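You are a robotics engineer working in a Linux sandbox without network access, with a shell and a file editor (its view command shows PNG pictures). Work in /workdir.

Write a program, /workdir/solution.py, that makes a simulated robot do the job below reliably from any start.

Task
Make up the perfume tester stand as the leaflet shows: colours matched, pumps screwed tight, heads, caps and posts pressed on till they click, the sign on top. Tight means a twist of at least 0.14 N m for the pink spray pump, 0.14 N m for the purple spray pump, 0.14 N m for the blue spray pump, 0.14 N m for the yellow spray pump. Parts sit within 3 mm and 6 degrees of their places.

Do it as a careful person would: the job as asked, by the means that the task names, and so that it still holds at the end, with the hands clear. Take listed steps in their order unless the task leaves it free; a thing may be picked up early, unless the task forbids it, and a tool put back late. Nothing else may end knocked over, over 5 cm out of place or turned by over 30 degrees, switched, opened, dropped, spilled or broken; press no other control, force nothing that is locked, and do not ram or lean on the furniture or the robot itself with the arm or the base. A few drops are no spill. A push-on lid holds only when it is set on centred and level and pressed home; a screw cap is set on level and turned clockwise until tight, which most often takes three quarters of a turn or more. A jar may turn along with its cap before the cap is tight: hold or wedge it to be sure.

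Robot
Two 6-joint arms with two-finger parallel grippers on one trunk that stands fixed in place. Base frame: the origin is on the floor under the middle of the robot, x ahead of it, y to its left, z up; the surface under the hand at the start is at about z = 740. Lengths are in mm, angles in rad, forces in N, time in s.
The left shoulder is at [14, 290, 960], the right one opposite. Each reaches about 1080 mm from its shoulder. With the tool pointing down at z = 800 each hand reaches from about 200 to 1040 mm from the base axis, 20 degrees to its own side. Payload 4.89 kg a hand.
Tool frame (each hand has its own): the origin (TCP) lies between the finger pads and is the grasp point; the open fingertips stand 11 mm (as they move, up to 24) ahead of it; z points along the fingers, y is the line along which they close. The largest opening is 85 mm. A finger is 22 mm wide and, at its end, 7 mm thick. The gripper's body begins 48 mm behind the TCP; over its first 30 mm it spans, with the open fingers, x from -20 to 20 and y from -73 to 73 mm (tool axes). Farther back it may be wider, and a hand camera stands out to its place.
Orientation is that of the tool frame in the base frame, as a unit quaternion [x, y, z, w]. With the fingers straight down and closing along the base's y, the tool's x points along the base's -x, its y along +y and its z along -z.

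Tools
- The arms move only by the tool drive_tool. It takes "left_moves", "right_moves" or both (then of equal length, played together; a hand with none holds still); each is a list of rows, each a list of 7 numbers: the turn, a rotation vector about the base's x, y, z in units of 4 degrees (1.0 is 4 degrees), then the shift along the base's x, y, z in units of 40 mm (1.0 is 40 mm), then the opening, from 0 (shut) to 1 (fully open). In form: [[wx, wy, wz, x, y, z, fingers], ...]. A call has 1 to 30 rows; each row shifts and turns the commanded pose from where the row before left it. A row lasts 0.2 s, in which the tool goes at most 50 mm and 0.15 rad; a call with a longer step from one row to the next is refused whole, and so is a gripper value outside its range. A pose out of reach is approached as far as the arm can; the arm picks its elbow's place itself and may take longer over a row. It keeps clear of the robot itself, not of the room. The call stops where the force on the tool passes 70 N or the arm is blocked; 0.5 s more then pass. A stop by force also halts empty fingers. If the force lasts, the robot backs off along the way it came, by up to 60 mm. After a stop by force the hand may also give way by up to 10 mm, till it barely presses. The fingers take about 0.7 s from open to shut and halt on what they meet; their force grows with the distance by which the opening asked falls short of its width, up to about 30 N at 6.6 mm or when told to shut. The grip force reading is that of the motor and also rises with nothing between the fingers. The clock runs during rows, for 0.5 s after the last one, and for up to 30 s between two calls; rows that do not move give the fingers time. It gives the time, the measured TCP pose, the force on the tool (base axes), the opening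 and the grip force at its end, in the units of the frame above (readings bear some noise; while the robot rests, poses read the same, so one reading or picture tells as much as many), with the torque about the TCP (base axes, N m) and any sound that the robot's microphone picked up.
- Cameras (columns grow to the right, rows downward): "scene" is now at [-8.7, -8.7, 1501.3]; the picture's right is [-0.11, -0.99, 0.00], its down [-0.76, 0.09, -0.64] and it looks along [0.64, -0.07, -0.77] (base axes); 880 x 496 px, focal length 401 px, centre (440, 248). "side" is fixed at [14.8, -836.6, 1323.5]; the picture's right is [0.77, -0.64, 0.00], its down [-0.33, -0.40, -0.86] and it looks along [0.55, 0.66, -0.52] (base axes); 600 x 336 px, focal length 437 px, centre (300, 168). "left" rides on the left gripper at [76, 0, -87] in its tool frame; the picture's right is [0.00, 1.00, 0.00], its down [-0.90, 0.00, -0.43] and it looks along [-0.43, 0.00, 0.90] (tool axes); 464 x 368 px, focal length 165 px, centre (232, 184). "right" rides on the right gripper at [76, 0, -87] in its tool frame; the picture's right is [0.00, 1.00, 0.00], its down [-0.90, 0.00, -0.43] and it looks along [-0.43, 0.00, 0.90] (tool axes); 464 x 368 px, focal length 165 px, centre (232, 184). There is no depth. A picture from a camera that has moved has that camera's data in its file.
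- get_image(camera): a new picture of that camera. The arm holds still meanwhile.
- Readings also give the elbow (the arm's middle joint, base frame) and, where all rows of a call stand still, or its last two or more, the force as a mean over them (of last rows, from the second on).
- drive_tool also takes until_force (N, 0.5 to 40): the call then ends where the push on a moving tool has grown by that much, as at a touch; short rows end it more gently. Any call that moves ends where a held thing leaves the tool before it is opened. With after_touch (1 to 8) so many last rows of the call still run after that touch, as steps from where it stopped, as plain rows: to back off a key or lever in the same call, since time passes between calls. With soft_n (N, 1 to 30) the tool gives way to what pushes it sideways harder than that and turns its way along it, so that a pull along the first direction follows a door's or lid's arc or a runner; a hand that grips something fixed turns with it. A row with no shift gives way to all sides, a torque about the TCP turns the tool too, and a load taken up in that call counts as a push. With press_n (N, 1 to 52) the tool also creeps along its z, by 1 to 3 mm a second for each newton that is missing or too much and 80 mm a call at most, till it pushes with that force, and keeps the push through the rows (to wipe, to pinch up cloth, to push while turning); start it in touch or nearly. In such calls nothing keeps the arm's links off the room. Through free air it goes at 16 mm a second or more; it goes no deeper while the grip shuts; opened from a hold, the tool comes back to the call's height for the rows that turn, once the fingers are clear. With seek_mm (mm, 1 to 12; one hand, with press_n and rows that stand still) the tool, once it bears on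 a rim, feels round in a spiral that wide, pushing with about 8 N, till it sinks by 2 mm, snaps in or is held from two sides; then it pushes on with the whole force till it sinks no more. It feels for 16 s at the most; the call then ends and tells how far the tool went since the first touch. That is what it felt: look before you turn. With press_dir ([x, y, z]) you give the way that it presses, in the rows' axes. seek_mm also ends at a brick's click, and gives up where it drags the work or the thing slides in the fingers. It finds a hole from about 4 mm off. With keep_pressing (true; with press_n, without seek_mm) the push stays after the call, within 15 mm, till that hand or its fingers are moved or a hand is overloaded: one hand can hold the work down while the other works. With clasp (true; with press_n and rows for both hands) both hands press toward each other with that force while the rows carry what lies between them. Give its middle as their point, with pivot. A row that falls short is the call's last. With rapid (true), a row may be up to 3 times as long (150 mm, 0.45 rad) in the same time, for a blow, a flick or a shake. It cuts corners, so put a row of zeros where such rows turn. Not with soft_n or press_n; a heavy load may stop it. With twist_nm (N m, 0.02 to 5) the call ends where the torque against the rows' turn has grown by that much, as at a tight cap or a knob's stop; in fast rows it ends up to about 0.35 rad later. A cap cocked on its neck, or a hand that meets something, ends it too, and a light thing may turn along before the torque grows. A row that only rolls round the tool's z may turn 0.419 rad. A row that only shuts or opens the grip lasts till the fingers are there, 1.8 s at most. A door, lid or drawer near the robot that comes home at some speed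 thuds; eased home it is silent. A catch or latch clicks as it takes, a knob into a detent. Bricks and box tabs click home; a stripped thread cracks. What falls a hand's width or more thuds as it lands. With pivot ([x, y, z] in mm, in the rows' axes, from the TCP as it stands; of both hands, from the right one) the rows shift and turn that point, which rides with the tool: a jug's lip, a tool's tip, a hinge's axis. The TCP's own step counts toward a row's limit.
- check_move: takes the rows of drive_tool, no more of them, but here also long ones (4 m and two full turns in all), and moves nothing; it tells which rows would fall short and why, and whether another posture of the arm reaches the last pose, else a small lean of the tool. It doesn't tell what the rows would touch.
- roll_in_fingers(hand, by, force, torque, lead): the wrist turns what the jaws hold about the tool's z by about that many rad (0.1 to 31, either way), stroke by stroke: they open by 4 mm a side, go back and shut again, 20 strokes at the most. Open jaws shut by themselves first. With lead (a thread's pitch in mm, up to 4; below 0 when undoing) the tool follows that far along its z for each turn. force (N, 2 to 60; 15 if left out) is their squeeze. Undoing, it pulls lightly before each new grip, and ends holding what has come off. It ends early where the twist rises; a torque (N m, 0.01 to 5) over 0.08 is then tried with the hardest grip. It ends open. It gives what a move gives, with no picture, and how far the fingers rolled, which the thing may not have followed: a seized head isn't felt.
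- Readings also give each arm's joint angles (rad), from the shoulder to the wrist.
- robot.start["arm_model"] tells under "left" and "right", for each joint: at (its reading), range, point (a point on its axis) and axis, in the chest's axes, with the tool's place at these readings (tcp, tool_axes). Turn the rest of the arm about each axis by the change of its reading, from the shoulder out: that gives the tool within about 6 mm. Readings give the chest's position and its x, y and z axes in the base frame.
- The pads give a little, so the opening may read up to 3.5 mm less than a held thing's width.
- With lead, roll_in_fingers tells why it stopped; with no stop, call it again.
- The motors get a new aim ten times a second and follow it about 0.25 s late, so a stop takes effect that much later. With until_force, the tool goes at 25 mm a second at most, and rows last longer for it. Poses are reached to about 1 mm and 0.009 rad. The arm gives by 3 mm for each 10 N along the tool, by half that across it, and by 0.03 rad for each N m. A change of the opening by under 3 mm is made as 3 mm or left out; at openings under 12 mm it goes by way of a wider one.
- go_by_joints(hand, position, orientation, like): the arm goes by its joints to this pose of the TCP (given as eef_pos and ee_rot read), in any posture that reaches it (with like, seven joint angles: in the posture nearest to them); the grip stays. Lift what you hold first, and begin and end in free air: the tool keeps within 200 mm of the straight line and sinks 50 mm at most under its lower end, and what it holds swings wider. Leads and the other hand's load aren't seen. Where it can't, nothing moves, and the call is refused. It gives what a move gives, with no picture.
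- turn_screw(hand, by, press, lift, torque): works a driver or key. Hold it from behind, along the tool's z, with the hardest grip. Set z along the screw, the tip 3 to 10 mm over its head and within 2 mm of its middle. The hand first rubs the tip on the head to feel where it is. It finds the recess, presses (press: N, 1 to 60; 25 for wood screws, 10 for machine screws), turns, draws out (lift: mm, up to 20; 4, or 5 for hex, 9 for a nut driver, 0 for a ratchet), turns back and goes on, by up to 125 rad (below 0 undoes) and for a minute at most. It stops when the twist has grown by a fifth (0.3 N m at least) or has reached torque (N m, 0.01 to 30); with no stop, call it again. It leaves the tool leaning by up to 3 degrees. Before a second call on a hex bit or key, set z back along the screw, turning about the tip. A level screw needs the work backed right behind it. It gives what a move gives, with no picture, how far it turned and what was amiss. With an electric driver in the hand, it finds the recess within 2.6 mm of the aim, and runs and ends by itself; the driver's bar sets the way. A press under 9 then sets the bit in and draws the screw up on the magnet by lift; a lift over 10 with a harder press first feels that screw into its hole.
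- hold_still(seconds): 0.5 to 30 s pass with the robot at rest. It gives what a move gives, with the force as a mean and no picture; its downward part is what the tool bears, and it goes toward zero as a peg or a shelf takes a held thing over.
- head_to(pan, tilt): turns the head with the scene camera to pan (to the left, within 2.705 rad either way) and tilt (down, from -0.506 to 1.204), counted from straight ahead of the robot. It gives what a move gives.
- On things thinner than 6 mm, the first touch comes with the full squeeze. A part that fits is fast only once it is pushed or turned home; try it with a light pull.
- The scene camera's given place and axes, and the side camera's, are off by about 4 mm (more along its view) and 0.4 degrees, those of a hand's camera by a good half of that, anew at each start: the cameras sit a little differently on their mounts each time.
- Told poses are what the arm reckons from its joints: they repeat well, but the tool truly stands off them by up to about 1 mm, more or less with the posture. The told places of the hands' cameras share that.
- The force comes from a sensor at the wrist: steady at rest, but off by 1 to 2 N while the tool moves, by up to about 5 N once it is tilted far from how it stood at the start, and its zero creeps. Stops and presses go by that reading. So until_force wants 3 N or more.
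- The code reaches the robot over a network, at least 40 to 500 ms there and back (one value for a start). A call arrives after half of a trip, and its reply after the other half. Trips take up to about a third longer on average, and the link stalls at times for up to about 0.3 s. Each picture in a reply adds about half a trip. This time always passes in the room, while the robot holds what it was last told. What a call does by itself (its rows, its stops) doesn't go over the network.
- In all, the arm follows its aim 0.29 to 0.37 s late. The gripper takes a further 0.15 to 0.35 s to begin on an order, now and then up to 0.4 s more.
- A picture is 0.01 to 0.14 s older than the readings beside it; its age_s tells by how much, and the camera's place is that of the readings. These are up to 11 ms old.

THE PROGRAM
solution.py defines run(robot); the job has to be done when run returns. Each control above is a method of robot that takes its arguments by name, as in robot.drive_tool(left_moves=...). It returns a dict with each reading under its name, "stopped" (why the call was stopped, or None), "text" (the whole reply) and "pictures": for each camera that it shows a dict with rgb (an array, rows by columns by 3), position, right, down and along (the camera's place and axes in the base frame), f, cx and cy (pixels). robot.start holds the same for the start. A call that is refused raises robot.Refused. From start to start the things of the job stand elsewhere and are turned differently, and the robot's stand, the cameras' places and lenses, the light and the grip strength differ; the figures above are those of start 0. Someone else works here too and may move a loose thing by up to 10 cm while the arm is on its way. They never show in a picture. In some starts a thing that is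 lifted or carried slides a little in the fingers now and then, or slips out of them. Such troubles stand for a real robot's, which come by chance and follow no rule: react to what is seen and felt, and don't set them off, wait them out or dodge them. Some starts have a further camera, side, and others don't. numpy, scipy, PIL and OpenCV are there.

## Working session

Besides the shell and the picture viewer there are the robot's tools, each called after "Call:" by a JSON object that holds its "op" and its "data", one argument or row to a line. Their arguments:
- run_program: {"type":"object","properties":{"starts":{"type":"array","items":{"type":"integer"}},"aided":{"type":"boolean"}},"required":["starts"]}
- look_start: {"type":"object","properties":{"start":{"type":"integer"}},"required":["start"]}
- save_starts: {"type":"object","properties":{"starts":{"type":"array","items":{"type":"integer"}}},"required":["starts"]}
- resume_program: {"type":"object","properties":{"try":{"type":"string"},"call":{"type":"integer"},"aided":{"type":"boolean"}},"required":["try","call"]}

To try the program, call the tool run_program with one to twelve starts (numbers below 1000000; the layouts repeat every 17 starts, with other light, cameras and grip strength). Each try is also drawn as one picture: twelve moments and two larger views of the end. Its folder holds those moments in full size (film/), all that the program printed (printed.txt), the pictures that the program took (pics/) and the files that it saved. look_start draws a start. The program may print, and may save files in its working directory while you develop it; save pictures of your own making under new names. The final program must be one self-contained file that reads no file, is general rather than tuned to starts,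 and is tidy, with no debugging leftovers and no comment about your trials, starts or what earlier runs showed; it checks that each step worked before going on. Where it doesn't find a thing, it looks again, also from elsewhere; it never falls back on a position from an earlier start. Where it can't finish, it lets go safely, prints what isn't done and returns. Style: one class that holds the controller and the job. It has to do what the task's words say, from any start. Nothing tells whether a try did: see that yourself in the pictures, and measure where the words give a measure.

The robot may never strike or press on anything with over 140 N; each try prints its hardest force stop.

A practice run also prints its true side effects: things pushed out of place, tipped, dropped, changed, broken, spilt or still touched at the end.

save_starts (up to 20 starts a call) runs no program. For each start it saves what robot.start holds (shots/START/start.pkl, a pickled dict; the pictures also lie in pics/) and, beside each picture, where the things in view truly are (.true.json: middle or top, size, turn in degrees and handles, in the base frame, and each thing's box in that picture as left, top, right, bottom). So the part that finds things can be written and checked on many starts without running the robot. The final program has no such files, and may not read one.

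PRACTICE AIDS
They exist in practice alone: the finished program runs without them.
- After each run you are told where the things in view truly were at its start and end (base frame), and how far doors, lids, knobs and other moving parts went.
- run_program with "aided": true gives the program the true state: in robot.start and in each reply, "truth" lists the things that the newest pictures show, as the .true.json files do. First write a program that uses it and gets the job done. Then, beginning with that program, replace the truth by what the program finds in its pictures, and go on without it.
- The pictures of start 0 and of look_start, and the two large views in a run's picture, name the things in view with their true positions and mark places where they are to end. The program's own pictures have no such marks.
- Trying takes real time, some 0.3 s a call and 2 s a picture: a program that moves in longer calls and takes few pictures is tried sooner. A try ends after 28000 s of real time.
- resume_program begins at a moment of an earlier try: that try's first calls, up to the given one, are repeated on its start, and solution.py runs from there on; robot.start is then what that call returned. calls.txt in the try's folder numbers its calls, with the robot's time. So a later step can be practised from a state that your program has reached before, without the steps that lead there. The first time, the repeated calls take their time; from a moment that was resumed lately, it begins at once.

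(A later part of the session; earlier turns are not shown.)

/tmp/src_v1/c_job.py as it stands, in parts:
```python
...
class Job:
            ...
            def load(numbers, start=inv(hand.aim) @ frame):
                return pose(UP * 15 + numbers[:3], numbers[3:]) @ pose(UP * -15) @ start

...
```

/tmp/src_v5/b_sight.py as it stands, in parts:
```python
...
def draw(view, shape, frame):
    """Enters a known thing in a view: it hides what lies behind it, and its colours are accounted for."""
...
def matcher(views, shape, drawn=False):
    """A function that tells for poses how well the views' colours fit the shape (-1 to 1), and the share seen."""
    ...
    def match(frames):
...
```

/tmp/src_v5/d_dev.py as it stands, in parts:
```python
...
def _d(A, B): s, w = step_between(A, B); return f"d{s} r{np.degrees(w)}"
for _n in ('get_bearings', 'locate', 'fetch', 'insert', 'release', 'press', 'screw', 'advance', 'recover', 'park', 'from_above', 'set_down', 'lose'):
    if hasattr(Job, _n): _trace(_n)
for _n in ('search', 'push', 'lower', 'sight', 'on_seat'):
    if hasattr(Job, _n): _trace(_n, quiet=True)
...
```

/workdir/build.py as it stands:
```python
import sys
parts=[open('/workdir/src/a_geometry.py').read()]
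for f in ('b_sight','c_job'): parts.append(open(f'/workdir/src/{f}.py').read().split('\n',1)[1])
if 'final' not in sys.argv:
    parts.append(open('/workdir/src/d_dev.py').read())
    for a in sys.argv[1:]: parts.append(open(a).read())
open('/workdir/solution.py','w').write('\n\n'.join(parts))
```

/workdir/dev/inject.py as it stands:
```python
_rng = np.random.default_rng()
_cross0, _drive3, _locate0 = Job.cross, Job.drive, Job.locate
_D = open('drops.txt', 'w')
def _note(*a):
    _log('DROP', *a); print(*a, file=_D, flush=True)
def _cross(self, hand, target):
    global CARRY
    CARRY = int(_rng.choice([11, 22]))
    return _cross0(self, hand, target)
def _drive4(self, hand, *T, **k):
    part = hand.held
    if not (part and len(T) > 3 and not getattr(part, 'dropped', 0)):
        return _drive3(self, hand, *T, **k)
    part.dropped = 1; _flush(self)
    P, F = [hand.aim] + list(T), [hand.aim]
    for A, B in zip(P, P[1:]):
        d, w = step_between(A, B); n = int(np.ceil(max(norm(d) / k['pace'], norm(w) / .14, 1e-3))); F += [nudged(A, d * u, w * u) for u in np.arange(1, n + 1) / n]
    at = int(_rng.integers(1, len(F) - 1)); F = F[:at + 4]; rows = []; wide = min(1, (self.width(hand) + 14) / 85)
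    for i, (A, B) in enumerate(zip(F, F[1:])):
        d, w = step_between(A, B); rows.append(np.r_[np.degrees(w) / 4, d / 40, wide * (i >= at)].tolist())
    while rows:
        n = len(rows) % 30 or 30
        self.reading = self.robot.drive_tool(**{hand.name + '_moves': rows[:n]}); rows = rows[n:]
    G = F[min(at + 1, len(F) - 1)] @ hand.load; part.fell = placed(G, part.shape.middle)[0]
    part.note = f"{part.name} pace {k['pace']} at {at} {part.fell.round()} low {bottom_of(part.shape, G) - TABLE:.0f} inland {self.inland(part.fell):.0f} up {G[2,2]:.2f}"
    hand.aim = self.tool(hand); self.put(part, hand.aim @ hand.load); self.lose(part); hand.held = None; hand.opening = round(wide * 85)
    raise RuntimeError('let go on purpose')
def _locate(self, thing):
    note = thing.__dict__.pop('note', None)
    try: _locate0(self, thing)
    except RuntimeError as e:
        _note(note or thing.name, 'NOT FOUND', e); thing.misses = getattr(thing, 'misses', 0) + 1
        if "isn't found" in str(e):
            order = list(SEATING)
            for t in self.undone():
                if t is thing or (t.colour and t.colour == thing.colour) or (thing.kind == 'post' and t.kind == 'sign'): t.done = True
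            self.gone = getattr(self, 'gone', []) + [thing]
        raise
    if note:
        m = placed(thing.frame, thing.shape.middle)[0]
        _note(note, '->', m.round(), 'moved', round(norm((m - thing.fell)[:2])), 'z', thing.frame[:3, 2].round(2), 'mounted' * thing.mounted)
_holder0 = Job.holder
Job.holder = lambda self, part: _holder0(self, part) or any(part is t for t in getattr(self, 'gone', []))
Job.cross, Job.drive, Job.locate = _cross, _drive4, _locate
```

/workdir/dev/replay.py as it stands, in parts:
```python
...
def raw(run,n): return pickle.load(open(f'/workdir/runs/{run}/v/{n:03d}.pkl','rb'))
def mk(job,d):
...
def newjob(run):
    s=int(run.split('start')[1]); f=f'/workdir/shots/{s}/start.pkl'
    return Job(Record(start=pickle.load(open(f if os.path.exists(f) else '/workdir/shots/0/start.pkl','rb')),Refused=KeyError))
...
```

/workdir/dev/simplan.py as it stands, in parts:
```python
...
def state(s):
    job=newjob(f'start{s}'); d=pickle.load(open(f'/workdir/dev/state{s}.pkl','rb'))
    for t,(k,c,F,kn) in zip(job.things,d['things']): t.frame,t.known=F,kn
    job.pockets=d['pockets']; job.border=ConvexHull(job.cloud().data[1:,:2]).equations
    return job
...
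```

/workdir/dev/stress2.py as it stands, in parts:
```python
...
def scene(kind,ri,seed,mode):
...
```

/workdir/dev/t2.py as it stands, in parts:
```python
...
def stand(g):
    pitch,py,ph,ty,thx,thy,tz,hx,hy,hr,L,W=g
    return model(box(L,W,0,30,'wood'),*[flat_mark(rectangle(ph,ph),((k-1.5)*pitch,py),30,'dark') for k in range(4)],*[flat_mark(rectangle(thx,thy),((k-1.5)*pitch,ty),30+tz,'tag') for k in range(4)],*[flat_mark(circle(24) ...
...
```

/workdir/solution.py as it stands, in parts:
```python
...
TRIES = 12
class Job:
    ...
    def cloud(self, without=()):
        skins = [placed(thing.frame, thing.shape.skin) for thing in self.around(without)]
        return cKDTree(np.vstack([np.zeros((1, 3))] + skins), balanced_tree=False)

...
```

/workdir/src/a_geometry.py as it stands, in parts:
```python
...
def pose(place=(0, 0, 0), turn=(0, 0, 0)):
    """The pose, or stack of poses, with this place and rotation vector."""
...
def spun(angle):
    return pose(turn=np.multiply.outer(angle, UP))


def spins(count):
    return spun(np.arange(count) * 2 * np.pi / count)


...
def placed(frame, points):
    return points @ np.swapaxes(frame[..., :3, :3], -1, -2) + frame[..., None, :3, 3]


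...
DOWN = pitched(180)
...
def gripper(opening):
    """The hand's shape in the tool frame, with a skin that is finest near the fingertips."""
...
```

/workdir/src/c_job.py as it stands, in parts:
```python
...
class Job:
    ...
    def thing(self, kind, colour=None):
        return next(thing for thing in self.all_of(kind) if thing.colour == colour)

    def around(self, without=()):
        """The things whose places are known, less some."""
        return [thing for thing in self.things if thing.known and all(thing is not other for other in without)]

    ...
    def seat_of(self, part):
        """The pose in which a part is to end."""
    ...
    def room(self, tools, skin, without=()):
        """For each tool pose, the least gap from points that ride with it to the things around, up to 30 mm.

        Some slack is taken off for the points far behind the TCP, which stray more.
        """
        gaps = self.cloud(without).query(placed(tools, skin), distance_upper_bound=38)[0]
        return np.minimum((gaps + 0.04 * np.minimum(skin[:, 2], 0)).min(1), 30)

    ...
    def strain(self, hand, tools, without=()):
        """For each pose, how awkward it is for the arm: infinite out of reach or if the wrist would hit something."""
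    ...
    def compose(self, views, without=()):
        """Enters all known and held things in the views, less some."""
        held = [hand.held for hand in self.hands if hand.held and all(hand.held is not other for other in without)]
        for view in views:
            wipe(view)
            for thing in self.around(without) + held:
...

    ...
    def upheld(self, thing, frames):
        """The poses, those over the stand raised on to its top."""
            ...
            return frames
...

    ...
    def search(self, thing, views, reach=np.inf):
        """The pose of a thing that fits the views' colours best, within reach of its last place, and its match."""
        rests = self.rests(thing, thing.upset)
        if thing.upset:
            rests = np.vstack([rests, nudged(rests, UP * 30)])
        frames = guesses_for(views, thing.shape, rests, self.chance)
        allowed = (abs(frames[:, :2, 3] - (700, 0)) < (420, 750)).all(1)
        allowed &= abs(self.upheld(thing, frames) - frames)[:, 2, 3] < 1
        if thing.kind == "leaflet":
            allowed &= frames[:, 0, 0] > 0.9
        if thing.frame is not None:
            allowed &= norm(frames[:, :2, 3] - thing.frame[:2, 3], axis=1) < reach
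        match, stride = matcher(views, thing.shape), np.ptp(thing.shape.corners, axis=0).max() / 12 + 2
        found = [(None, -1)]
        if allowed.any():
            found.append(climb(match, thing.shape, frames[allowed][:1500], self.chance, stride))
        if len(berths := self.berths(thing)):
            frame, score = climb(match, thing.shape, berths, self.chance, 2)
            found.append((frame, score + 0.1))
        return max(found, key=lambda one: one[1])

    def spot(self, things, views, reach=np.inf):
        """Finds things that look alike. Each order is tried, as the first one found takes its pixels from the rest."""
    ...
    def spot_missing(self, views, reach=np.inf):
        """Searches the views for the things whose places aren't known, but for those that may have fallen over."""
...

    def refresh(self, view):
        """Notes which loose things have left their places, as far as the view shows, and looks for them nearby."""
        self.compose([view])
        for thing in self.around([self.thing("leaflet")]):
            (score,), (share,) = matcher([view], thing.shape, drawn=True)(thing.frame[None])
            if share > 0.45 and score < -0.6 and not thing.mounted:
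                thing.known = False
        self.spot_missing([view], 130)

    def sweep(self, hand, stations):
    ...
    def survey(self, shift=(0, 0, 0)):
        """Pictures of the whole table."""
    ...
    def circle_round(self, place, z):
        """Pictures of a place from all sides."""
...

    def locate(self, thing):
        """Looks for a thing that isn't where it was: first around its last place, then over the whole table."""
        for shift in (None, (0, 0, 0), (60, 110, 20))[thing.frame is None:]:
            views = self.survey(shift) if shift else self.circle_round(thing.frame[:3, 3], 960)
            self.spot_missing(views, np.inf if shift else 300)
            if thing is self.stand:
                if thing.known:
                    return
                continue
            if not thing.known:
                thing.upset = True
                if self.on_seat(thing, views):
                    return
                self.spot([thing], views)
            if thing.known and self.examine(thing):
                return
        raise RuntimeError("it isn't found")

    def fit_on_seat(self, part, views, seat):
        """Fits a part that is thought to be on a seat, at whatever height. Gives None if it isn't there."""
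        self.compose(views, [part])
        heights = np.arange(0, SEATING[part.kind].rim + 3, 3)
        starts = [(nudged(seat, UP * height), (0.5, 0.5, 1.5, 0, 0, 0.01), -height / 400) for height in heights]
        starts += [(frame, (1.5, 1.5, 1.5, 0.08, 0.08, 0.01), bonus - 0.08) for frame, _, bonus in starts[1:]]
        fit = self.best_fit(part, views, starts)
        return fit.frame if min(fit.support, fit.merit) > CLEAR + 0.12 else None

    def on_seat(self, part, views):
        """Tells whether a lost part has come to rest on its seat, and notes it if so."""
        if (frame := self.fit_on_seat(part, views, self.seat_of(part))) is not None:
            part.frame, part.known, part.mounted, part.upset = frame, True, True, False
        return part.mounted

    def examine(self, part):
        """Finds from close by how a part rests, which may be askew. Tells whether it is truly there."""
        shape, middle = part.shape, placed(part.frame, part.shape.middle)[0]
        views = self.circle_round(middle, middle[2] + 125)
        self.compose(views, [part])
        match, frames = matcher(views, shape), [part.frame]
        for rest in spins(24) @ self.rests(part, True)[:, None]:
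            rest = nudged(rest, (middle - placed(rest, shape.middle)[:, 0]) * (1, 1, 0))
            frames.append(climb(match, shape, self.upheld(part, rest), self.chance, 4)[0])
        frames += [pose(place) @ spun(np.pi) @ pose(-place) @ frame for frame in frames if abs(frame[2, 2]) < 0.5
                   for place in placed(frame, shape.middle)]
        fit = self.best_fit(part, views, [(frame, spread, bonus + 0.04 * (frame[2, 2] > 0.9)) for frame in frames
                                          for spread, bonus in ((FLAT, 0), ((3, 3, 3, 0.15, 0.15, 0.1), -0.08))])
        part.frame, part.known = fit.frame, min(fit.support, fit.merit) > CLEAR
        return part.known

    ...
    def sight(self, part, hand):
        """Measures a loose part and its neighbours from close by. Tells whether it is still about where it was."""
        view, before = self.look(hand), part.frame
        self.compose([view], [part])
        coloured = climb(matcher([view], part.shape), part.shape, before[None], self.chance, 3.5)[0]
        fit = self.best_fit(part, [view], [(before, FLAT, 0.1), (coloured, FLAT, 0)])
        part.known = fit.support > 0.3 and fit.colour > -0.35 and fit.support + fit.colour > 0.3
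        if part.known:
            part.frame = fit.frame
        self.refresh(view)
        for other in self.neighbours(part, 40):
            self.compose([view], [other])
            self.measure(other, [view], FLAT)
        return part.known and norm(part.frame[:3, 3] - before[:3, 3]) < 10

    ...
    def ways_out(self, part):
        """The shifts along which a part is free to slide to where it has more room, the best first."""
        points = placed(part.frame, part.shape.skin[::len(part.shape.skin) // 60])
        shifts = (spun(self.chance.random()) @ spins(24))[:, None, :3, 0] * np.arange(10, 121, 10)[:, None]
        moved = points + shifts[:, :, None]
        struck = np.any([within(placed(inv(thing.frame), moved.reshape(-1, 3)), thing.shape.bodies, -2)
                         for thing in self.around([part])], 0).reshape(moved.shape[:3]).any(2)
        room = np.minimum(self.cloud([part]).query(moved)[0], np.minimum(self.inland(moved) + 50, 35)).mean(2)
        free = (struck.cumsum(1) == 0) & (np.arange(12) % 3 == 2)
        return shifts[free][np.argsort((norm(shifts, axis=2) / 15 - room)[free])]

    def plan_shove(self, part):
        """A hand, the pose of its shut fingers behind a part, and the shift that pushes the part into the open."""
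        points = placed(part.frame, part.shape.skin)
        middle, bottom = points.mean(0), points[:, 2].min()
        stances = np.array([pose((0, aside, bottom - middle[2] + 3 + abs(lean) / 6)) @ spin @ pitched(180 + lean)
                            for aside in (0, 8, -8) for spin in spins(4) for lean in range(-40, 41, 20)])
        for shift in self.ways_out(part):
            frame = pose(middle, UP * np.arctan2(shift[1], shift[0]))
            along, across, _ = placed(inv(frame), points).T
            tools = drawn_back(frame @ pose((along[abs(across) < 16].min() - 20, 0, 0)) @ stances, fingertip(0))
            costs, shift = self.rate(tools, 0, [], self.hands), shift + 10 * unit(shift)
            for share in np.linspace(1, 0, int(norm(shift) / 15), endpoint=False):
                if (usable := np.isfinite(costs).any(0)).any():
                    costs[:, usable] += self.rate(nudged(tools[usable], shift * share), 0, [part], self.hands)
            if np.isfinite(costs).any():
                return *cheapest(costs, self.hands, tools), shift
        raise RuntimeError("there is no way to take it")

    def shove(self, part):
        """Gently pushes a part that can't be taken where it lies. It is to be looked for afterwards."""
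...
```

```bash
cd /workdir; cat /tmp/stress.txt; cat /tmp/bash_jobs.1000/0426d2795314/rc 2>/dev/null; pgrep -af stress2 | head
```

```text
post:0 any 15/17 t 226 18/-75 | 12/-75 | 34/-75 | 12/-75 | 19/-75 | 11/-75 | 15/-45 | 11/-75 | R14/-90_ 14/-75 | 17/-75 | R15/105_ 14/-75 | 15/-45 | 15/-75 | S60/20 23/-75 | 15/-75
     4 NONE NONE NONE NONE NONE NONE leaflet 47 [911. -88.] 226
     10 S120/40 NONE NONE NONE NONE NONE leaflet 1 [ 918. -404.] 193
post:0 wall 10/10 t 25 15/-75 | 14/-75 | R21/-90_ 13/-75 | R23/-105_ 13/-75 | R19/90_ 14/-75 | 16/-75 | R22/-105_ 12/-75 | 14/-75 | R25/-120_ 13/-75 | S30/20 22/-75
bottle:1 wall 9/10 t 170 20/-60 | R11/-90_ 9/-45 | S30/40 23/-60 | R21/120_ 12/-60 | 11/-60 | S60/0 S30/0 Msign5/15^ 23/-60 | 22/-60 | R30/75BACK R32/75^ 6/0 | R12/-60^ 4/0
     7 S90/40 S30/40 S30/40 NONE NONE NONE leaflet 1 [938. 204.] 170
pump:1 wall 10/10 t 20 R18/-75T_ 8/-45 | 18/-60 | R27/90E_ 7/-45 | 15/-60 | R17/90E_ 7/-45 | R11/-90_ 7/-45 | 22/-60 | 16/-75 | 19/-75 | 19/-45
cap:1 wall 10/10 t 15 12/-60 | 21/-75 | 22/-75 | 15/-75 | R20/90_ 8/-30 | 21/-75 | 27/-75 | 21/-45 | 22/-75 | 22/-45
head:2 wall 10/10 t 144 R31/150_ 21/-75 | R31/150_ 17/-75 | R31/-135_ 18/-75 | NONE NONE Msign3/-15^ R38/-135_ 22/-75 | R31/150BACK R32/150_ 20/-75 | R26/135_ 19/-75 | S30/20 S30/20 Msign3/-15^ R40/-135_ 25/-45 | S30/20 R26/-120_ 20/-75 | R36/150_ 20/-75 | R26/-120_ 19/-75
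head:0 wall 10/10 t 15 12/0 | 12/0 | 13/-15 | 17/-15 | 12/0 | 10/15 | 15/-15 | S30/20 9/15 | 11/-15 | 16/-45
pump:1 on 10/10 t 19 12/-60 | R16/-90T_ 7/-45 | 24/-75 | 11/-60 | 39/-75 | R22/90E_ 7/-45 | 23/-75 | 9/-60 | 11/-60 | 20/-75
head:1 on 9/10 t 123 25/-75 | 28/-60 | R21/90_ 17/-75 | S90/20 19/-75 | 24/-75 | 27/-60 | S60/40 21/-75 | S90/20 17/-75 | R19/90_ 19/-75
     3 NONE NONE NONE NONE NONE NONE stand 0 [650. -10.] 123
cap:1 on 10/10 t 23 13/-60 | 16/-45 | R16/105_ 7/-30 | 14/-75 | R28/90E_ 7/-30 | 12/-75 | 13/-60 | R22/90E_ 10/-45 | 14/-75 | 42/-75
post:0 on 10/10 t 37 S120/20 35/-75 | R31/-135_ 14/-75 | S120/20 13/-60 | 12/-60 | R28/-120_ 14/-75 | 8/-45 | R27/90_ 13/-75 | 23/-45 | R21/90_ 12/-75 | 12/-75
bottle:1 on 10/10 t 20 21/-60 | 12/-45 | 10/-30 | 12/-60 | 10/-30 | R11/-90_ 11/-45 | 10/-30 | 10/-30 | 11/-60 | 9/-30
cap:1 any 9/10 t 212 11/-75 | 10/-45 | 8/-60 | 9/-45 | 11/-75 | 27/-75 | R10/-105_ 9/-30 | 17/-60 | 20/-75
     4 NONE NONE NONE NONE NONE NONE leaflet 51 [911. -88.] 212
cap:2 any 9/10 t 206 R32/150_ 8/-45 | R23/135_ 8/-45 | R18/-120_ 9/-45 | S30/20 S30/20 R27/135_ 9/-30 | R23/135_ 7/-30 | S30/20 S30/20 Msign3/-15^ R31/135_ 17/-60 | R18/135_ 8/-45 | R18/-135_ 8/-30 | R19/-120_ 8/-30
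     4 NONE NONE NONE NONE NONE NONE leaflet 39 [911. -88.] 206
head:1 any 9/10 t 189 24/-75 | S90/40 20/-75 | 20/-75 | S60/20 R18/105_ 20/-75 | 20/-75 | S30/20 S90/40 R23/90_ 21/-75 | S90/20 R19/90E_ 20/-75 | 20/-75 | 20/-75
     4 NONE NONE NONE NONE NONE NONE leaflet 59 [911. -88.] 189
head:2 any 9/10 t 186 S30/20 R27/-120_ 20/-45 | R33/-135_ 18/-75 | R30/150_ 18/-75 | S30/20 S30/20 R29/-135_ 20/-75 | R23/135_ 18/-75 | S30/20 S30/20 Msign3/-15^ R40/-135_ 25/-45 | S30/20 R26/-120_ 20/-75 | R26/135_ 20/-45 | R22/-120_ 20/-75
     4 NONE NONE NONE NONE NONE NONE leaflet 53 [911. -88.] 186
0
```

```bash
cd /workdir; export OMP_NUM_THREADS=1 OPENBLAS_NUM_THREADS=1; cat > /tmp/d.py <<'E'
import sys; sys.path[:0]=['/workdir/dev']
from stress2 import *
np.set_printoptions(precision=1,suppress=True,linewidth=200)
job,part,near,gap=scene('head',1,4,'any')
L=job.thing('leaflet'); print(L.frame[:3,3],L.frame[:3,0], placed(L.frame,L.shape.bodies[0].corners).round())
for t in job.around([part]):
    if norm((t.frame-part.frame)[:2,3])<250: print(t.name,t.frame[:3,3],t.frame[:3,0])
print(part.frame)
tools=pose(part.frame[:3,3]+(0,0,20))@spins(8)@DOWN
print(job.room(tools,gripper(24).skin,[part]),[job.strain(h,tools,[part]) for h in job.hands])
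job,part,near,gap=scene('head',1,3,'on'); print(inv(job.stand.frame)@part.frame)
for s in range(17):
    j=state(s); L=j.thing('leaflet'); print(s,L.frame[:3,3],np.degrees(np.arctan2(L.frame[1,0],L.frame[0,0])).round(),end=' | ')
E
python /tmp/d.py; python - <<'E'
import json,glob
for f in sorted(glob.glob('/workdir/shots/4/**/*scene*.true.json',recursive=True))[:1]:
    for t in json.load(open(f)):
        if 'eaflet' in str(t) or 'card' in str(t): print(t)
E
```

```text
[ 828.2 -146.6  740. ] [ 1. -0.  0.] [[ 832.   64.  739.]
 [ 829.   64.  741.]
 [ 824. -358.  741.]
 [ 828. -358.  739.]
 [ 999.   63. 1006.]
 [ 996.   63. 1008.]
 [ 991. -359. 1008.]
 [ 995. -359. 1006.]]
the leaflet [ 828.2 -146.6  740. ] [ 1. -0.  0.]
the sign [726.  -88.4 740. ] [ 0.3  0.9 -0. ]
[[  0.   -0.5   0.8 911. ]
 [  0.    0.8   0.5 -88.2]
 [ -1.    0.    0.  747.7]
 [  0.    0.    0.    1. ]]
[-4.9 -5.1 -5.1 -6.1 -4.8 -6.1 -5.2 -6.1] [array([inf, inf, inf, inf, inf, inf, inf, inf]), array([inf, inf, inf, inf, inf, inf, inf, inf])]
[[  0.   -0.9  -0.4 -73.9]
 [  0.   -0.4   0.9 -10.4]
 [ -1.   -0.   -0.   37.7]
 [  0.    0.    0.    1. ]]
0 [ 890.7 -148.6  740. ] -1.0 | 1 [864.5  48.2 740. ] 9.0 | 2 [946.2 -13.9 740. ] -1.0 | 3 [ 945.4 -144.5  740. ] -4.0 | 4 [ 828.2 -146.6  740. ] -1.0 | 5 [901.6 -23.  740. ] 3.0 | 6 [ 940.5 -134.3  740. ] -3.0 | 7 [844.6 -39.3 740. ] 3.0 | 8 [949.9 107.4 740. ] -2.0 | 9 [792.9 -23.2 740. ] -5.0 | 10 [ 848.5 -115.3  740. ] -4.0 | 11 [958.8 -98.2 740. ] -3.0 | 12 [ 864.2 -163.6  740. ] -6.0 | 13 [841.  -48.6 741.1] 0.0 | 14 [957.7 -83.5 741.1] -5.0 | 15 [862.8   9.7 741.1] 4.0 | 16 [1020.3  -94.4  741.1] 0.0 | 
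```

```bash
cd /workdir; export OMP_NUM_THREADS=1 OPENBLAS_NUM_THREADS=1; python - <<'E'
p='src/c_job.py'; s=open(p).read()
def rep(a,b):
    global s
    assert s.count(a)==1,(s.count(a),a); s=s.replace(a,b)
a=s.index('    def locate(self, thing):'); b=s.index('    def fit_on_seat(')
s=s[:a]+'''    def locate(self, thing):
        """Looks for a thing that isn't where it was: first around its last place, then over the whole table."""
        last = thing.frame
        for shift in (None, (0, 0, 0), (60, 110, 20))[last is None:]:
            views = self.survey(shift) if shift else self.circle_round(last[:3, 3], 960)
            self.refresh(views, np.inf if shift else 300)
            if thing is not self.stand and not (thing.known and self.examine(thing)):
                self.spot_fallen(thing, views)
            if thing.known:
                return
        thing.frame = last
        raise RuntimeError("it isn't found")

'''+s[b:]
a=s.index('    def on_seat('); b=s.index('    def examine(')
s=s[:a]+'''    def spot_fallen(self, part, views):
        """Looks for a part on its seat, then lying anyhow. A guess that proves wrong has used up its pixels."""
        frame = self.fit_on_seat(part, views, self.seat_of(part))
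        part.upset = frame is None
        if frame is not None:
            part.frame, part.known, part.mounted = frame, True, True
            return
        for _ in range(3):
            self.spot([part], views)
            if part.known and self.examine(part):
                return

'''+s[b:]
rep('''    def refresh(self, view):
        """Notes which loose things have left their places, as far as the view shows, and looks for them nearby."""
        self.compose([view])
        for thing in self.around([self.thing("leaflet")]):
            (score,), (share,) = matcher([view], thing.shape, drawn=True)(thing.frame[None])
            if share > 0.45 and score < -0.6 and not thing.mounted:
                thing.known = False
        self.spot_missing([view], 130)
''','''    def refresh(self, views, reach):
        """Notes which loose things have left their places, as far as the views show, and looks for them in reach."""
        self.compose(views)
        for thing in self.around([self.thing("leaflet")]):
            (score,), (share,) = matcher(views, thing.shape, drawn=True)(thing.frame[None])
            if share > 0.45 and score < -0.6 and not thing.mounted:
                thing.known = False
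        self.spot_missing(views, reach)
''')
rep("        self.refresh(view)\n","        self.refresh([view], 130)\n")
rep("        allowed &= abs(self.upheld(thing, frames) - frames)[:, 2, 3] < 1\n","")
rep('''        shifts = (spun(self.chance.random()) @ spins(24))[:, None, :3, 0] * np.arange(10, 121, 10)[:, None]
''','''        shifts = (spun(self.chance.random()) @ spins(24))[:, None, :3, 0] * np.geomspace(12, 120, 8)[:, None]
''')
rep('''        free = (struck.cumsum(1) == 0) & (np.arange(12) % 3 == 2)
''','''        free = struck.cumsum(1) == 0
''')
rep("for shift in self.ways_out(part):","for shift in self.ways_out(part)[:80]:")
open(p,'w').write(s)
p='src/d_dev.py'; s=open(p).read()
rep("'set_down', 'lose')","'set_down', 'lose', 'shove', 'spot_fallen')"); rep("'sight', 'on_seat')","'sight', 'plan_shove')")
open(p,'w').write(s)
E
cat > dev/reloc.py <<'E'
"""replay the first search of each locate"""
import sys; sys.path[:0]=['/workdir/dev']
from replay import *
np.set_printoptions(precision=2,suppress=True,linewidth=200)
def cases(run):
    L=open(f'/workdir/runs/{run}/log.txt').read().split('\n'); out=[]
    for i,l in enumerate(L):
        m=re.match(r'\s*[\d.]+ #(\d+)\s+locate (\w+) (\w+)',l)
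        if not m or m[3]=='stand': continue
        looks=[]; j=i+1
        while not re.search(r' (search|best_fit|on_seat) ',L[j]):
            k=re.search(r'look (\d+)',L[j]); looks+=[int(k[1])] if k else []; j+=1
        res=None
        while j<len(L) and not re.search(r' advance |END',L[j]):
            k=re.search(r'examine .*-> True .*\] \[([^\]]*)\]z\[([^\]]*)\]',L[j])
            if k: res=np.array((k[1]+' '+k[2]).split(),float)
            j+=1
        out.append((run,int(m[1]),m[2],m[3],looks,res))
    return out
def one(c):
    run,call,colour,kind,looks,res=c; job=newjob(run); s=int(run.split('start')[1])%17
    job.pockets=pickle.load(open(f'/workdir/dev/state{s}.pkl','rb'))['pockets']; V=[]
    for n in looks:
        d=raw(run,n); h=next(h for h in job.hands if h.name==d['hand']); h.twist=inv(d['told'])@d['frame']; V.append(mk(job,d))
    for t,(k,c_,F,kn,m) in zip(job.things,d['things']): t.frame,t.known,t.mounted=F,kn,m; t.upset=not kn
    part=next(t for t in job.things if t.kind==kind and not t.known and (t.colour or 'the')==colour)
    before=[(t.known,t.frame) for t in job.things]; job.refresh(V,300)
    ch=[f"{t.name} {'lost' if not t.known else round(norm((t.frame-F)[:3,3]))}" for t,(k,F) in zip(job.things,before) if k and t.frame is not F or k!=t.known]
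    job.compose(V); o=[]
    for _ in range(3):
        F,sc=job.search(part,V)
        if F is None: break
        o.append(f"{sc:.2f}@{'-' if res is None else round(norm(F[:3,3]-res[:3]))}"+(f'{F[:3,3].round()}' if res is None else '')); 
        for v in V: draw(v,part.shape,F)
    return run[9:],call,colour,kind,*o,ch or ''
if __name__=='__main__':
    import multiprocessing as mp
    with mp.Pool(2) as p:
        for r in p.imap(one,sum(map(cases,sys.argv[1:]),[])): print(*r,flush=True)
E
timeout 570 python dev/reloc.py 020_start124 020_start127 020_start130 020_start167
```

```text
124 62 purple bottle 0.62@1 
124 92 blue bottle 0.76@3 
124 126 yellow bottle 0.73@1 0.00@452 0.00@435 
124 159 pink bottle 0.68@1 0.00@474 0.00@482 
124 298 blue pump 0.54@2 0.10@356 0.10@356 
124 331 pink pump 0.83@1 -0.59@308 0.10@307 
124 364 yellow pump 0.63@2 0.10@39 0.00@193 
124 430 purple pump 0.82@1 0.10@586 0.10@586 
127 58 pink bottle 0.54@-[639. 140. 740.] 
127 90 purple bottle 0.61@1 
127 121 blue bottle 0.61@1 
127 152 yellow bottle 0.62@1 0.00@365 0.00@440 
127 250 yellow pump 0.83@1 0.00@238 0.00@258 
127 281 blue pump 0.82@1 -0.39@415 0.10@412 
127 343 pink pump 0.11@-[417. -48. 785.] 0.30@-[403. -63. 785.] 0.44@-[416. -46. 785.] 
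127 462 purple pump 0.80@2 -0.61@186 0.10@183 
127 519 purple head 0.85@4 
127 550 blue head 0.81@2 0.00@340 0.00@341 
127 572 yellow head 0.80@1 0.00@268 0.00@187 
127 656 purple head 0.86@16 
127 727 blue head 0.86@2 0.06@381 
130 58 blue bottle 0.68@1 
130 92 pink bottle 0.70@0 
130 144 purple bottle 0.50@0 
130 177 yellow bottle 0.59@1 
130 297 yellow pump 0.68@4 0.10@514 0.10@514 
130 330 purple pump 0.77@1 -0.68@256 0.10@254 
130 393 blue pump 0.82@1 -0.22@411 0.10@402 
130 455 pink pump 0.83@1 -0.36@333 0.10@327 
130 588 pink head 0.85@1 
130 619 purple head 0.82@17 
130 652 blue head 0.68@16 
130 683 yellow head 0.85@16 0.00@341 0.00@389 
130 780 yellow head 0.86@11 
167 61 pink bottle 0.64@0 
167 93 yellow bottle 0.59@1 0.27@316 0.20@392 
167 124 blue bottle 0.63@1 0.24@205 0.20@302 
167 155 purple bottle 0.64@0 
167 271 yellow pump 0.84@1 0.01@148 0.00@143 
167 302 blue pump 0.82@2 0.24@432 0.23@521 ['pink head 40']
167 333 pink pump 0.79@-[ 658. -262.  785.] 0.23@-[961.  81. 755.] -0.11@-[ 538. -258.  755.] 
167 447 purple pump 0.37@7 0.26@428 0.31@442 
167 512 purple pump 0.39@7 0.23@453 0.22@430 
167 641 yellow head 0.86@1 0.07@398 0.00@75 
167 671 purple head 0.86@2 0.01@503 
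167 701 blue head 0.66@385 0.66@7 0.52@46 
167 722 blue head 0.56@18 0.32@393 0.29@48 
167 871 blue head 0.84@-[ 661. -204.  756.] 0.68@-[ 646. -199.  756.] 0.51@-[ 665. -195.  756.] 
```

```bash
cd /workdir; export OMP_NUM_THREADS=1 OPENBLAS_NUM_THREADS=1; python - <<'E'
p='dev/inject.py'; s=open(p).read()
def rep(a,b):
    global s
    assert s.count(a)==1,(s.count(a),a); s=s.replace(a,b)
rep("_rng.choice([11, 22])","15 if not hand.held or hand.held.kind in ('sign', 'post') or getattr(hand.held, 'dropped', 0) else _rng.choice([15, 26])")
rep("if not (part and len(T) > 3 and not getattr(part, 'dropped', 0)):","if not (part and len(T) > 3 and not getattr(part, 'dropped', 0) and part.kind in KINDS):")
rep("_D = open(","KINDS = ('head', 'cap', 'post', 'sign'); TRIES = 16\n_D = open(")
rep("'mounted' * thing.mounted)\n","""'mounted' * thing.mounted)
        P = placed(thing.frame, thing.shape.skin); S = placed(self.stand.frame, self.stand.shape.skin); d, i = cKDTree(S[:, :2]).query(P[:, :2]); k = d.argmin()
        if thing.kind != 'sign' and not thing.mounted and 10 < d[k] < 130 and _rng.random() < .6:
            shift = np.r_[S[i[k], :2] - P[k, :2], 0]; Q = P[::20] + shift * np.linspace(0, 1, 12)[:, None, None]
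            if self.cloud([thing, self.stand]).query(Q)[0].min() > 8:
                self.ways_out = lambda part: [shift]; _note(thing.name, 'to the wall', shift.round())
                try: self.shove(thing)
                finally: del self.ways_out
""")
open(p,'w').write(s)
E
python build.py final && timeout 500 python dev/mock.py 0 2>&1 | tail -5; python build.py dev/inject.py; python -c "import ast;ast.parse(open('solution.py').read())"
```

```text
Traceback (most recent call last):
  File "/workdir/dev/mock.py", line 44, in <module>
    for r in p.imap_unordered(test,range(int(sys.argv[1]),int(sys.argv[2]))): print(*r,flush=True)
                                                              ~~~~~~~~^^^
IndexError: list index out of range
```

```bash
cd /workdir; export OMP_NUM_THREADS=1 OPENBLAS_NUM_THREADS=1; cat dev/mock.py | head -50; timeout 560 python dev/mock.py 0 2 2>&1 | tail -12
```

```text
import sys; sys.path[:0]=['/workdir/dev']
from simplan import *
import traceback, io, contextlib
def test(seed):
    rng=np.random.default_rng(seed); s=seed%13; job=state(s); job.get_bearings=lambda shift:None
    d=raw('010_start1',30); rgb=cv2.imdecode(d['png'],1); R=dict(job.reading); R.update(text='',stopped=None)
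    P={h.name:job.tool(h) for h in job.hands}; bad=[.03,.15,.3][seed%3]
    def reading(h,**k):
        R[h+'_eef_pos']=P[h][:3,3].copy(); R[h+'_ee_rot']=Rotation.from_matrix(P[h][:3,:3]).as_quat(); return {**R,**k}
    def drive_tool(until_force=None,**k):
        (key,rows),=k.items(); h=key[:-6]; assert 0<len(rows)<=30; hand=job.hands[h=='right']; stop=None
        for r in rows:
            assert norm(r[3:6])*40<=50 and np.radians(norm(r[:3])*4)<=.15 and 0<=r[6]<=1,r
            P[h]=nudged(P[h],np.array(r[3:6])*40,np.radians(np.array(r[:3])*4))
            if until_force and rng.random()<(.15 if not r[6] and abs(r[5])<.04 else bad/12): stop='as was asked'; break
        w=R[h+'_gripper_width']
        R[h+'_gripper_width']=r[6]*85 if r[6] else (0 if rng.random()<bad/10 else w if hand.held else 28.5 if w==42 else max(w-9,0))
        return reading(h,stopped=stop,text='snap'*(rng.random()<.3))
    def get_image(camera):
        F=P[camera]@job.hands[camera=='right'].camera
        return dict(pictures={camera:dict(rgb=rgb,position=F[:3,3],right=F[:3,0],down=F[:3,1],along=F[:3,2],f=165,cx=232,cy=184)})
    job.robot=Record(drive_tool=drive_tool,get_image=get_image,Refused=KeyError,roll_in_fingers=lambda hand,**k:reading(hand,stopped='torque asked' if rng.random()<.5 else None))
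    fb=c_job.__dict__.setdefault('_fb',c_job.fit_body); mt=c_job.__dict__.setdefault('_mt',c_job.matcher); st=Record(ok=True)
    lk=job.look
    def look(h=None): st.ok=rng.random()>bad/2; return lk(h)
    job.look=look
    def fit(v,t,sp,p):
        if rng.random()<.02: fb(v,t,sp,p)
        return np.eye(4),(.8 if st.ok else rng.uniform(0,.5))*bool(t)
    def match(v,shape,drawn=False):
        def f(F):
            return rng.uniform(.4,.8,len(F)) if st.ok else rng.uniform(-.7,.2,len(F)),np.ones(len(F))*.5
        if rng.random()<.02: mt(v,shape,drawn)(np.eye(4)[None])
        return f
    c_job.fit_body,c_job.matcher=fit,match; c_job.climb=lambda m,sh,F,c,st_:(F[0],m(F)[0][0])
    out=io.StringIO()
    try:
        with contextlib.redirect_stdout(out): job.run()
    except Exception: return seed,traceback.format_exc()[-900:]
    L=out.getvalue().strip().split('\n'); return seed,len(L),sorted({l.split(': ')[-1] for l in L[:-1]}),L[-1][:60]
if __name__=='__main__':
    import multiprocessing as mp
    with mp.Pool(2) as p:
        for r in p.imap_unordered(test,range(int(sys.argv[1]),int(sys.argv[2]))): print(*r,flush=True)
0 17 ["it doesn't go in", 'it has moved', "it isn't fast yet", "it isn't on its seat", 'it sits askew in the fingers'] The stand is made up.
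1 34 ["it doesn't go in", 'it has moved', "it isn't fast yet", "it isn't on its seat", 'it sits askew in the fingers', 'the fingers met something', 'the fingers missed it', "the stand isn't where it was"] The stand is made up.
```

Call:
{"op": "run_program", "data": {
  "starts": [170,173,176,179],
  "aided": true
}}

```text
start 170: the program ran to its end; ended at 3592 s after 1306 calls; force stops 0; side effects: scent head purple on the floor; picture: runs/021_start170/film.png
truly, at the start (base frame, mm): tester stand middle [540.0, -130.0, 755.0], turned 104.0 degrees; pink perfume bottle middle [534.0, 92.0, 782.0], turned -8.0 degrees; purple perfume bottle middle [797.0, 361.0, 782.0], turned -41.0 degrees; blue perfume bottle middle [543.0, 329.0, 782.0], turned -146.0 degrees; yellow perfume bottle middle [508.0, 169.0, 782.0], turned 57.0 degrees; scent sign middle [688.0, 145.0, 765.0], turned -179.0 degrees; pink spray pump middle [477.0, -446.0, 755.0], turned 67.0 degrees; pink spray head middle [462.0, -344.0, 748.0], turned 118.0 degrees; pink dust cap middle [785.0, -382.0, 756.0], turned -77.0 degrees; purple spray pump middle [616.0, -464.0, 755.0], turned 93.0 degrees; purple spray head middle [538.0, -323.0, 748.0], turned 175.0 degrees; purple dust cap middle [611.0, -341.0, 756.0], turned 123.0 degrees; blue spray pump middle [833.0, -88.0, 755.0], turned 109.0 degrees; blue dust cap middle [659.0, -606.0, 756.0], turned 32.0 degrees; yellow spray pump middle [726.0, -186.0, 755.0], turned 59.0 degrees; yellow spray head middle [530.0, -579.0, 748.0], turned -155.0 degrees
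truly, at the end (base frame, mm): tester stand middle [540.0, -130.0, 755.0], turned 104.0 degrees; pink perfume bottle middle [588.0, -225.0, 790.0], turned 14.0 degrees; purple perfume bottle middle [572.0, -157.0, 790.0], turned -74.0 degrees; blue perfume bottle middle [555.0, -90.0, 790.0], turned 104.0 degrees; yellow perfume bottle middle [538.0, -21.0, 790.0], turned 14.0 degrees; scent sign middle [688.0, 145.0, 765.0], turned -179.0 degrees; pink spray pump middle [588.0, -225.0, 809.0], turned -72.0 degrees; pink dust cap middle [588.0, -225.0, 855.0], turned 69.0 degrees; purple spray pump middle [572.0, -157.0, 809.0], turned -179.0 degrees; purple dust cap middle [572.0, -157.0, 855.0], turned -58.0 degrees; blue spray pump middle [555.0, -90.0, 809.0], turned -137.0 degrees; blue dust cap middle [555.0, -90.0, 856.0], turned 162.0 degrees; yellow spray pump middle [538.0, -21.0, 809.0], turned -162.0 degrees; yellow dust cap middle [538.0, -21.0, 855.0], turned 144.0 degrees; brass post middle [518.0, 53.0, 820.0], turned 68.0 degrees; brass post middle [523.0, -258.0, 830.0], turned 149.0 degrees
pink head: let go on purpose
purple head: let go on purpose
purple head: it isn't found
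yellow head: let go on purpose
blue head: let go on purpose
yellow head: it isn't on its seat
blue head: it isn't fast yet
blue head: it isn't fast yet
blue head: it isn't fast yet
blue head: it isn't fast yet
blue head: it isn't on its seat
pink cap: let go on purpose
pink cap: there is no way to take it
blue cap: let go on purpose
yellow cap: let go on purpose
the post: let go on purpose
the post: it isn't found
the post: let go on purpose
the post: let go on purpose
The stand is made up.

start 173: the program ran to its end; ended at 3127 s after 1145 calls; force stops 0; side effects: scent hood pink on the floor; picture: runs/021_start173/film.png
truly, at the start (base frame, mm): tester stand middle [661.0, -84.0, 755.0], turned -90.0 degrees; pink perfume bottle middle [949.0, 255.0, 782.0], turned 93.0 degrees; purple perfume bottle middle [578.0, 305.0, 782.0], turned 80.0 degrees; blue perfume bottle middle [550.0, 126.0, 782.0], turned -92.0 degrees; yellow perfume bottle middle [795.0, 360.0, 782.0], turned 123.0 degrees; scent sign middle [847.0, -46.0, 765.0], turned -112.0 degrees; pink spray pump middle [788.0, -580.0, 755.0], turned -69.0 degrees; pink spray head middle [571.0, -491.0, 748.0], turned 90.0 degrees; pink dust cap middle [534.0, -11.0, 756.0], turned -152.0 degrees; purple spray pump middle [699.0, -463.0, 755.0], turned -152.0 degrees; purple spray head middle [594.0, -607.0, 748.0], turned -178.0 degrees; purple dust cap middle [855.0, -429.0, 756.0], turned -174.0 degrees; blue spray pump middle [530.0, -195.0, 755.0], turned -133.0 degrees; blue spray head middle [831.0, -361.0, 748.0], turned 42.0 degrees; blue dust cap middle [697.0, -377.0, 756.0], turned -54.0 degrees; yellow spray pump middle [625.0, -285.0, 755.0], turned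 -54.0 degrees
truly, at the end (base frame, mm): tester stand middle [661.0, -84.0, 755.0], turned -90.0 degrees; pink perfume bottle middle [637.0, 21.0, 790.0], turned 1.0 degrees; purple perfume bottle middle [637.0, -49.0, 790.0], turned 1.0 degrees; blue perfume bottle middle [636.0, -119.0, 790.0], turned -180.0 degrees; yellow perfume bottle middle [638.0, -189.0, 790.0], turned 90.0 degrees; scent sign middle [847.0, -46.0, 765.0], turned -112.0 degrees; pink spray pump middle [637.0, 21.0, 809.0], turned 113.0 degrees; pink spray head middle [637.0, 21.0, 856.0], turned -179.0 degrees; pink dust cap middle [291.0, -98.0, 13.0], turned 169.0 degrees; purple spray pump middle [637.0, -49.0, 809.0], turned -178.0 degrees; purple spray head middle [637.0, -49.0, 856.0], turned -15.0 degrees; purple dust cap middle [591.0, 248.0, 756.0], turned -99.0 degrees; blue spray pump middle [636.0, -119.0, 809.0], turned -153.0 degrees; blue spray head middle [636.0, -119.0, 856.0], turned 31.0 degrees; blue dust cap middle [636.0, -119.0, 855.0], turned -112.0 degrees; yellow spray pump middle [638.0, -189.0, 809.0], turned -175.0 degrees
pink head: let go on purpose
purple head: let go on purpose
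blue head: let go on purpose
yellow head: let go on purpose
pink cap: let go on purpose
pink cap: it isn't found
purple cap: it has moved
blue cap: let go on purpose
yellow cap: let go on purpose
purple cap: let go on purpose
yellow cap: it doesn't go in
yellow cap: it doesn't go in
yellow cap: it doesn't go in
yellow cap: it doesn't go in
yellow cap: it doesn't go in
yellow cap: it doesn't go in
yellow cap: it doesn't go in
yellow cap: it doesn't go in
yellow cap: it doesn't go in
purple cap: it doesn't go in
purple cap: it doesn't go in
purple cap: it doesn't go in
purple cap: it doesn't go in
purple cap: it doesn't go in
Not done: purple cap, yellow cap, the post, the post, the sign

start 176: the program ran to its end; ended at 2777 s after 949 calls; force stops 0; side effects: none; picture: runs/021_start176/film.png
truly, at the start (base frame, mm): tester stand middle [706.0, -164.0, 755.0], turned -78.0 degrees; pink perfume bottle middle [616.0, 310.0, 782.0], turned -113.0 degrees; purple perfume bottle middle [704.0, 89.0, 782.0], turned 18.0 degrees; blue perfume bottle middle [575.0, -118.0, 782.0], turned -74.0 degrees; yellow perfume bottle middle [534.0, 80.0, 782.0], turned -51.0 degrees; scent sign middle [879.0, 27.0, 765.0], turned -84.0 degrees; pink spray pump middle [556.0, -301.0, 755.0], turned -78.0 degrees; pink spray head middle [600.0, -397.0, 748.0], turned -52.0 degrees; pink dust cap middle [852.0, -220.0, 756.0], turned 40.0 degrees; purple spray pump middle [500.0, -612.0, 755.0], turned -81.0 degrees; purple spray head middle [834.0, -321.0, 748.0], turned -44.0 degrees; purple dust cap middle [830.0, -566.0, 756.0], turned 125.0 degrees; blue spray pump middle [910.0, -581.0, 755.0], turned 148.0 degrees; blue spray head middle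 [708.0, -584.0, 748.0], turned -179.0 degrees; blue dust cap middle [501.0, -161.0, 756.0], turned -139.0 degrees; yellow spray pump middle [528.0, -411.0, 755.0], turned 33.0 degrees
truly, at the end (base frame, mm): tester stand middle [706.0, -164.0, 755.0], turned -78.0 degrees; pink perfume bottle middle [662.0, -66.0, 790.0], turned -78.0 degrees; purple perfume bottle middle [676.0, -134.0, 790.0], turned -78.0 degrees; blue perfume bottle middle [689.0, -203.0, 790.0], turned 12.0 degrees; yellow perfume bottle middle [704.0, -271.0, 790.0], turned 12.0 degrees; scent sign middle [879.0, 27.0, 765.0], turned -84.0 degrees; pink spray pump middle [662.0, -66.0, 809.0], turned -167.0 degrees; pink spray head middle [662.0, -66.0, 856.0], turned -48.0 degrees; pink dust cap middle [662.0, -66.0, 855.0], turned -25.0 degrees; purple spray pump middle [676.0, -134.0, 809.0], turned 174.0 degrees; purple dust cap middle [676.0, -134.0, 855.0], turned 101.0 degrees; blue spray pump middle [689.0, -203.0, 809.0], turned -168.0 degrees; blue spray head middle [689.0, -203.0, 856.0], turned 100.0 degrees; blue dust cap middle [689.0, -203.0, 855.0], turned -123.0 degrees; yellow spray pump middle [704.0, -271.0, 809.0], turned -167.0 degrees; yellow spray head middle [704.0, -271.0, 856.0], turned 147.0 degrees
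pink head: let go on purpose
purple head: let go on purpose
blue head: let go on purpose
yellow head: let go on purpose
pink cap: let go on purpose
pink cap: there is no way to take it
purple cap: let go on purpose
blue cap: let go on purpose
yellow cap: let go on purpose
yellow cap: it doesn't go in
yellow cap: it doesn't go in
yellow cap: it doesn't go in
yellow cap: it doesn't go in
yellow cap: it doesn't go in
yellow cap: it doesn't go in
yellow cap: it doesn't go in
yellow cap: it doesn't go in
yellow cap: it doesn't go in
yellow cap: it doesn't go in
Not done: yellow cap, the post, the post, the sign

start 179: the program ran to its end; ended at 2647 s after 1010 calls; force stops 0; side effects: none; picture: runs/021_start179/film.png
truly, at the start (base frame, mm): tester stand middle [473.0, -118.0, 755.0], turned -101.0 degrees; pink perfume bottle middle [429.0, 175.0, 782.0], turned -84.0 degrees; purple perfume bottle middle [460.0, 239.0, 782.0], turned -146.0 degrees; blue perfume bottle middle [552.0, 181.0, 782.0], turned 16.0 degrees; yellow perfume bottle middle [685.0, 83.0, 782.0], turned 6.0 degrees; scent sign middle [653.0, -83.0, 765.0], turned -72.0 degrees; pink spray pump middle [501.0, -479.0, 755.0], turned 118.0 degrees; pink spray head middle [413.0, -427.0, 748.0], turned -130.0 degrees; pink dust cap middle [478.0, -374.0, 756.0], turned -115.0 degrees; purple spray pump middle [704.0, -433.0, 755.0], turned 88.0 degrees; purple spray head middle [437.0, -480.0, 748.0], turned 0.0 degrees; purple dust cap middle [535.0, -314.0, 756.0], turned -161.0 degrees; blue spray pump middle [712.0, -294.0, 755.0], turned -37.0 degrees; blue spray head middle [440.0, -591.0, 748.0], turned 104.0 degrees; blue dust cap middle [347.0, -438.0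, 756.0], turned -62.0 degrees; yellow spray pump middle [690.0, -562.0, 755.0], turned 57.0 degrees
truly, at the end (base frame, mm): tester stand middle [474.0, -118.0, 755.0], turned -101.0 degrees; pink perfume bottle middle [470.0, -11.0, 790.0], turned -10.0 degrees; purple perfume bottle middle [457.0, -79.0, 790.0], turned 81.0 degrees; blue perfume bottle middle [444.0, -148.0, 790.0], turned -99.0 degrees; yellow perfume bottle middle [431.0, -217.0, 790.0], turned 81.0 degrees; scent sign middle [653.0, -83.0, 765.0], turned -71.0 degrees; pink spray pump middle [470.0, -11.0, 809.0], turned -159.0 degrees; pink spray head middle [470.0, -11.0, 856.0], turned 171.0 degrees; pink dust cap middle [470.0, -11.0, 855.0], turned 88.0 degrees; purple spray pump middle [457.0, -79.0, 809.0], turned -175.0 degrees; purple spray head middle [457.0, -79.0, 857.0], turned -86.0 degrees; purple dust cap middle [457.0, -79.0, 855.0], turned -132.0 degrees; blue spray pump middle [444.0, -148.0, 809.0], turned 171.0 degrees; blue spray head middle [444.0, -148.0, 856.0], turned -145.0 degrees; blue dust cap middle [789.0, -377.0, 756.0], turned -76.0 degrees; yellow spray pump middle [431.0, -217.0, 809.0], turned -83.0 degrees
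purple head: let go on purpose
blue head: let go on purpose
yellow head: let go on purpose
pink head: let go on purpose
pink head: the arm doesn't get there
purple head: it isn't fast yet
purple head: it has moved
pink cap: let go on purpose
purple cap: let go on purpose
blue cap: let go on purpose
yellow cap: let go on purpose
blue cap: it doesn't go in
blue cap: it doesn't go in
blue cap: it doesn't go in
blue cap: it doesn't go in
blue cap: it doesn't go in
blue cap: it doesn't go in
blue cap: it doesn't go in
blue cap: it doesn't go in
Not done: blue cap, the post, the post, the sign
```

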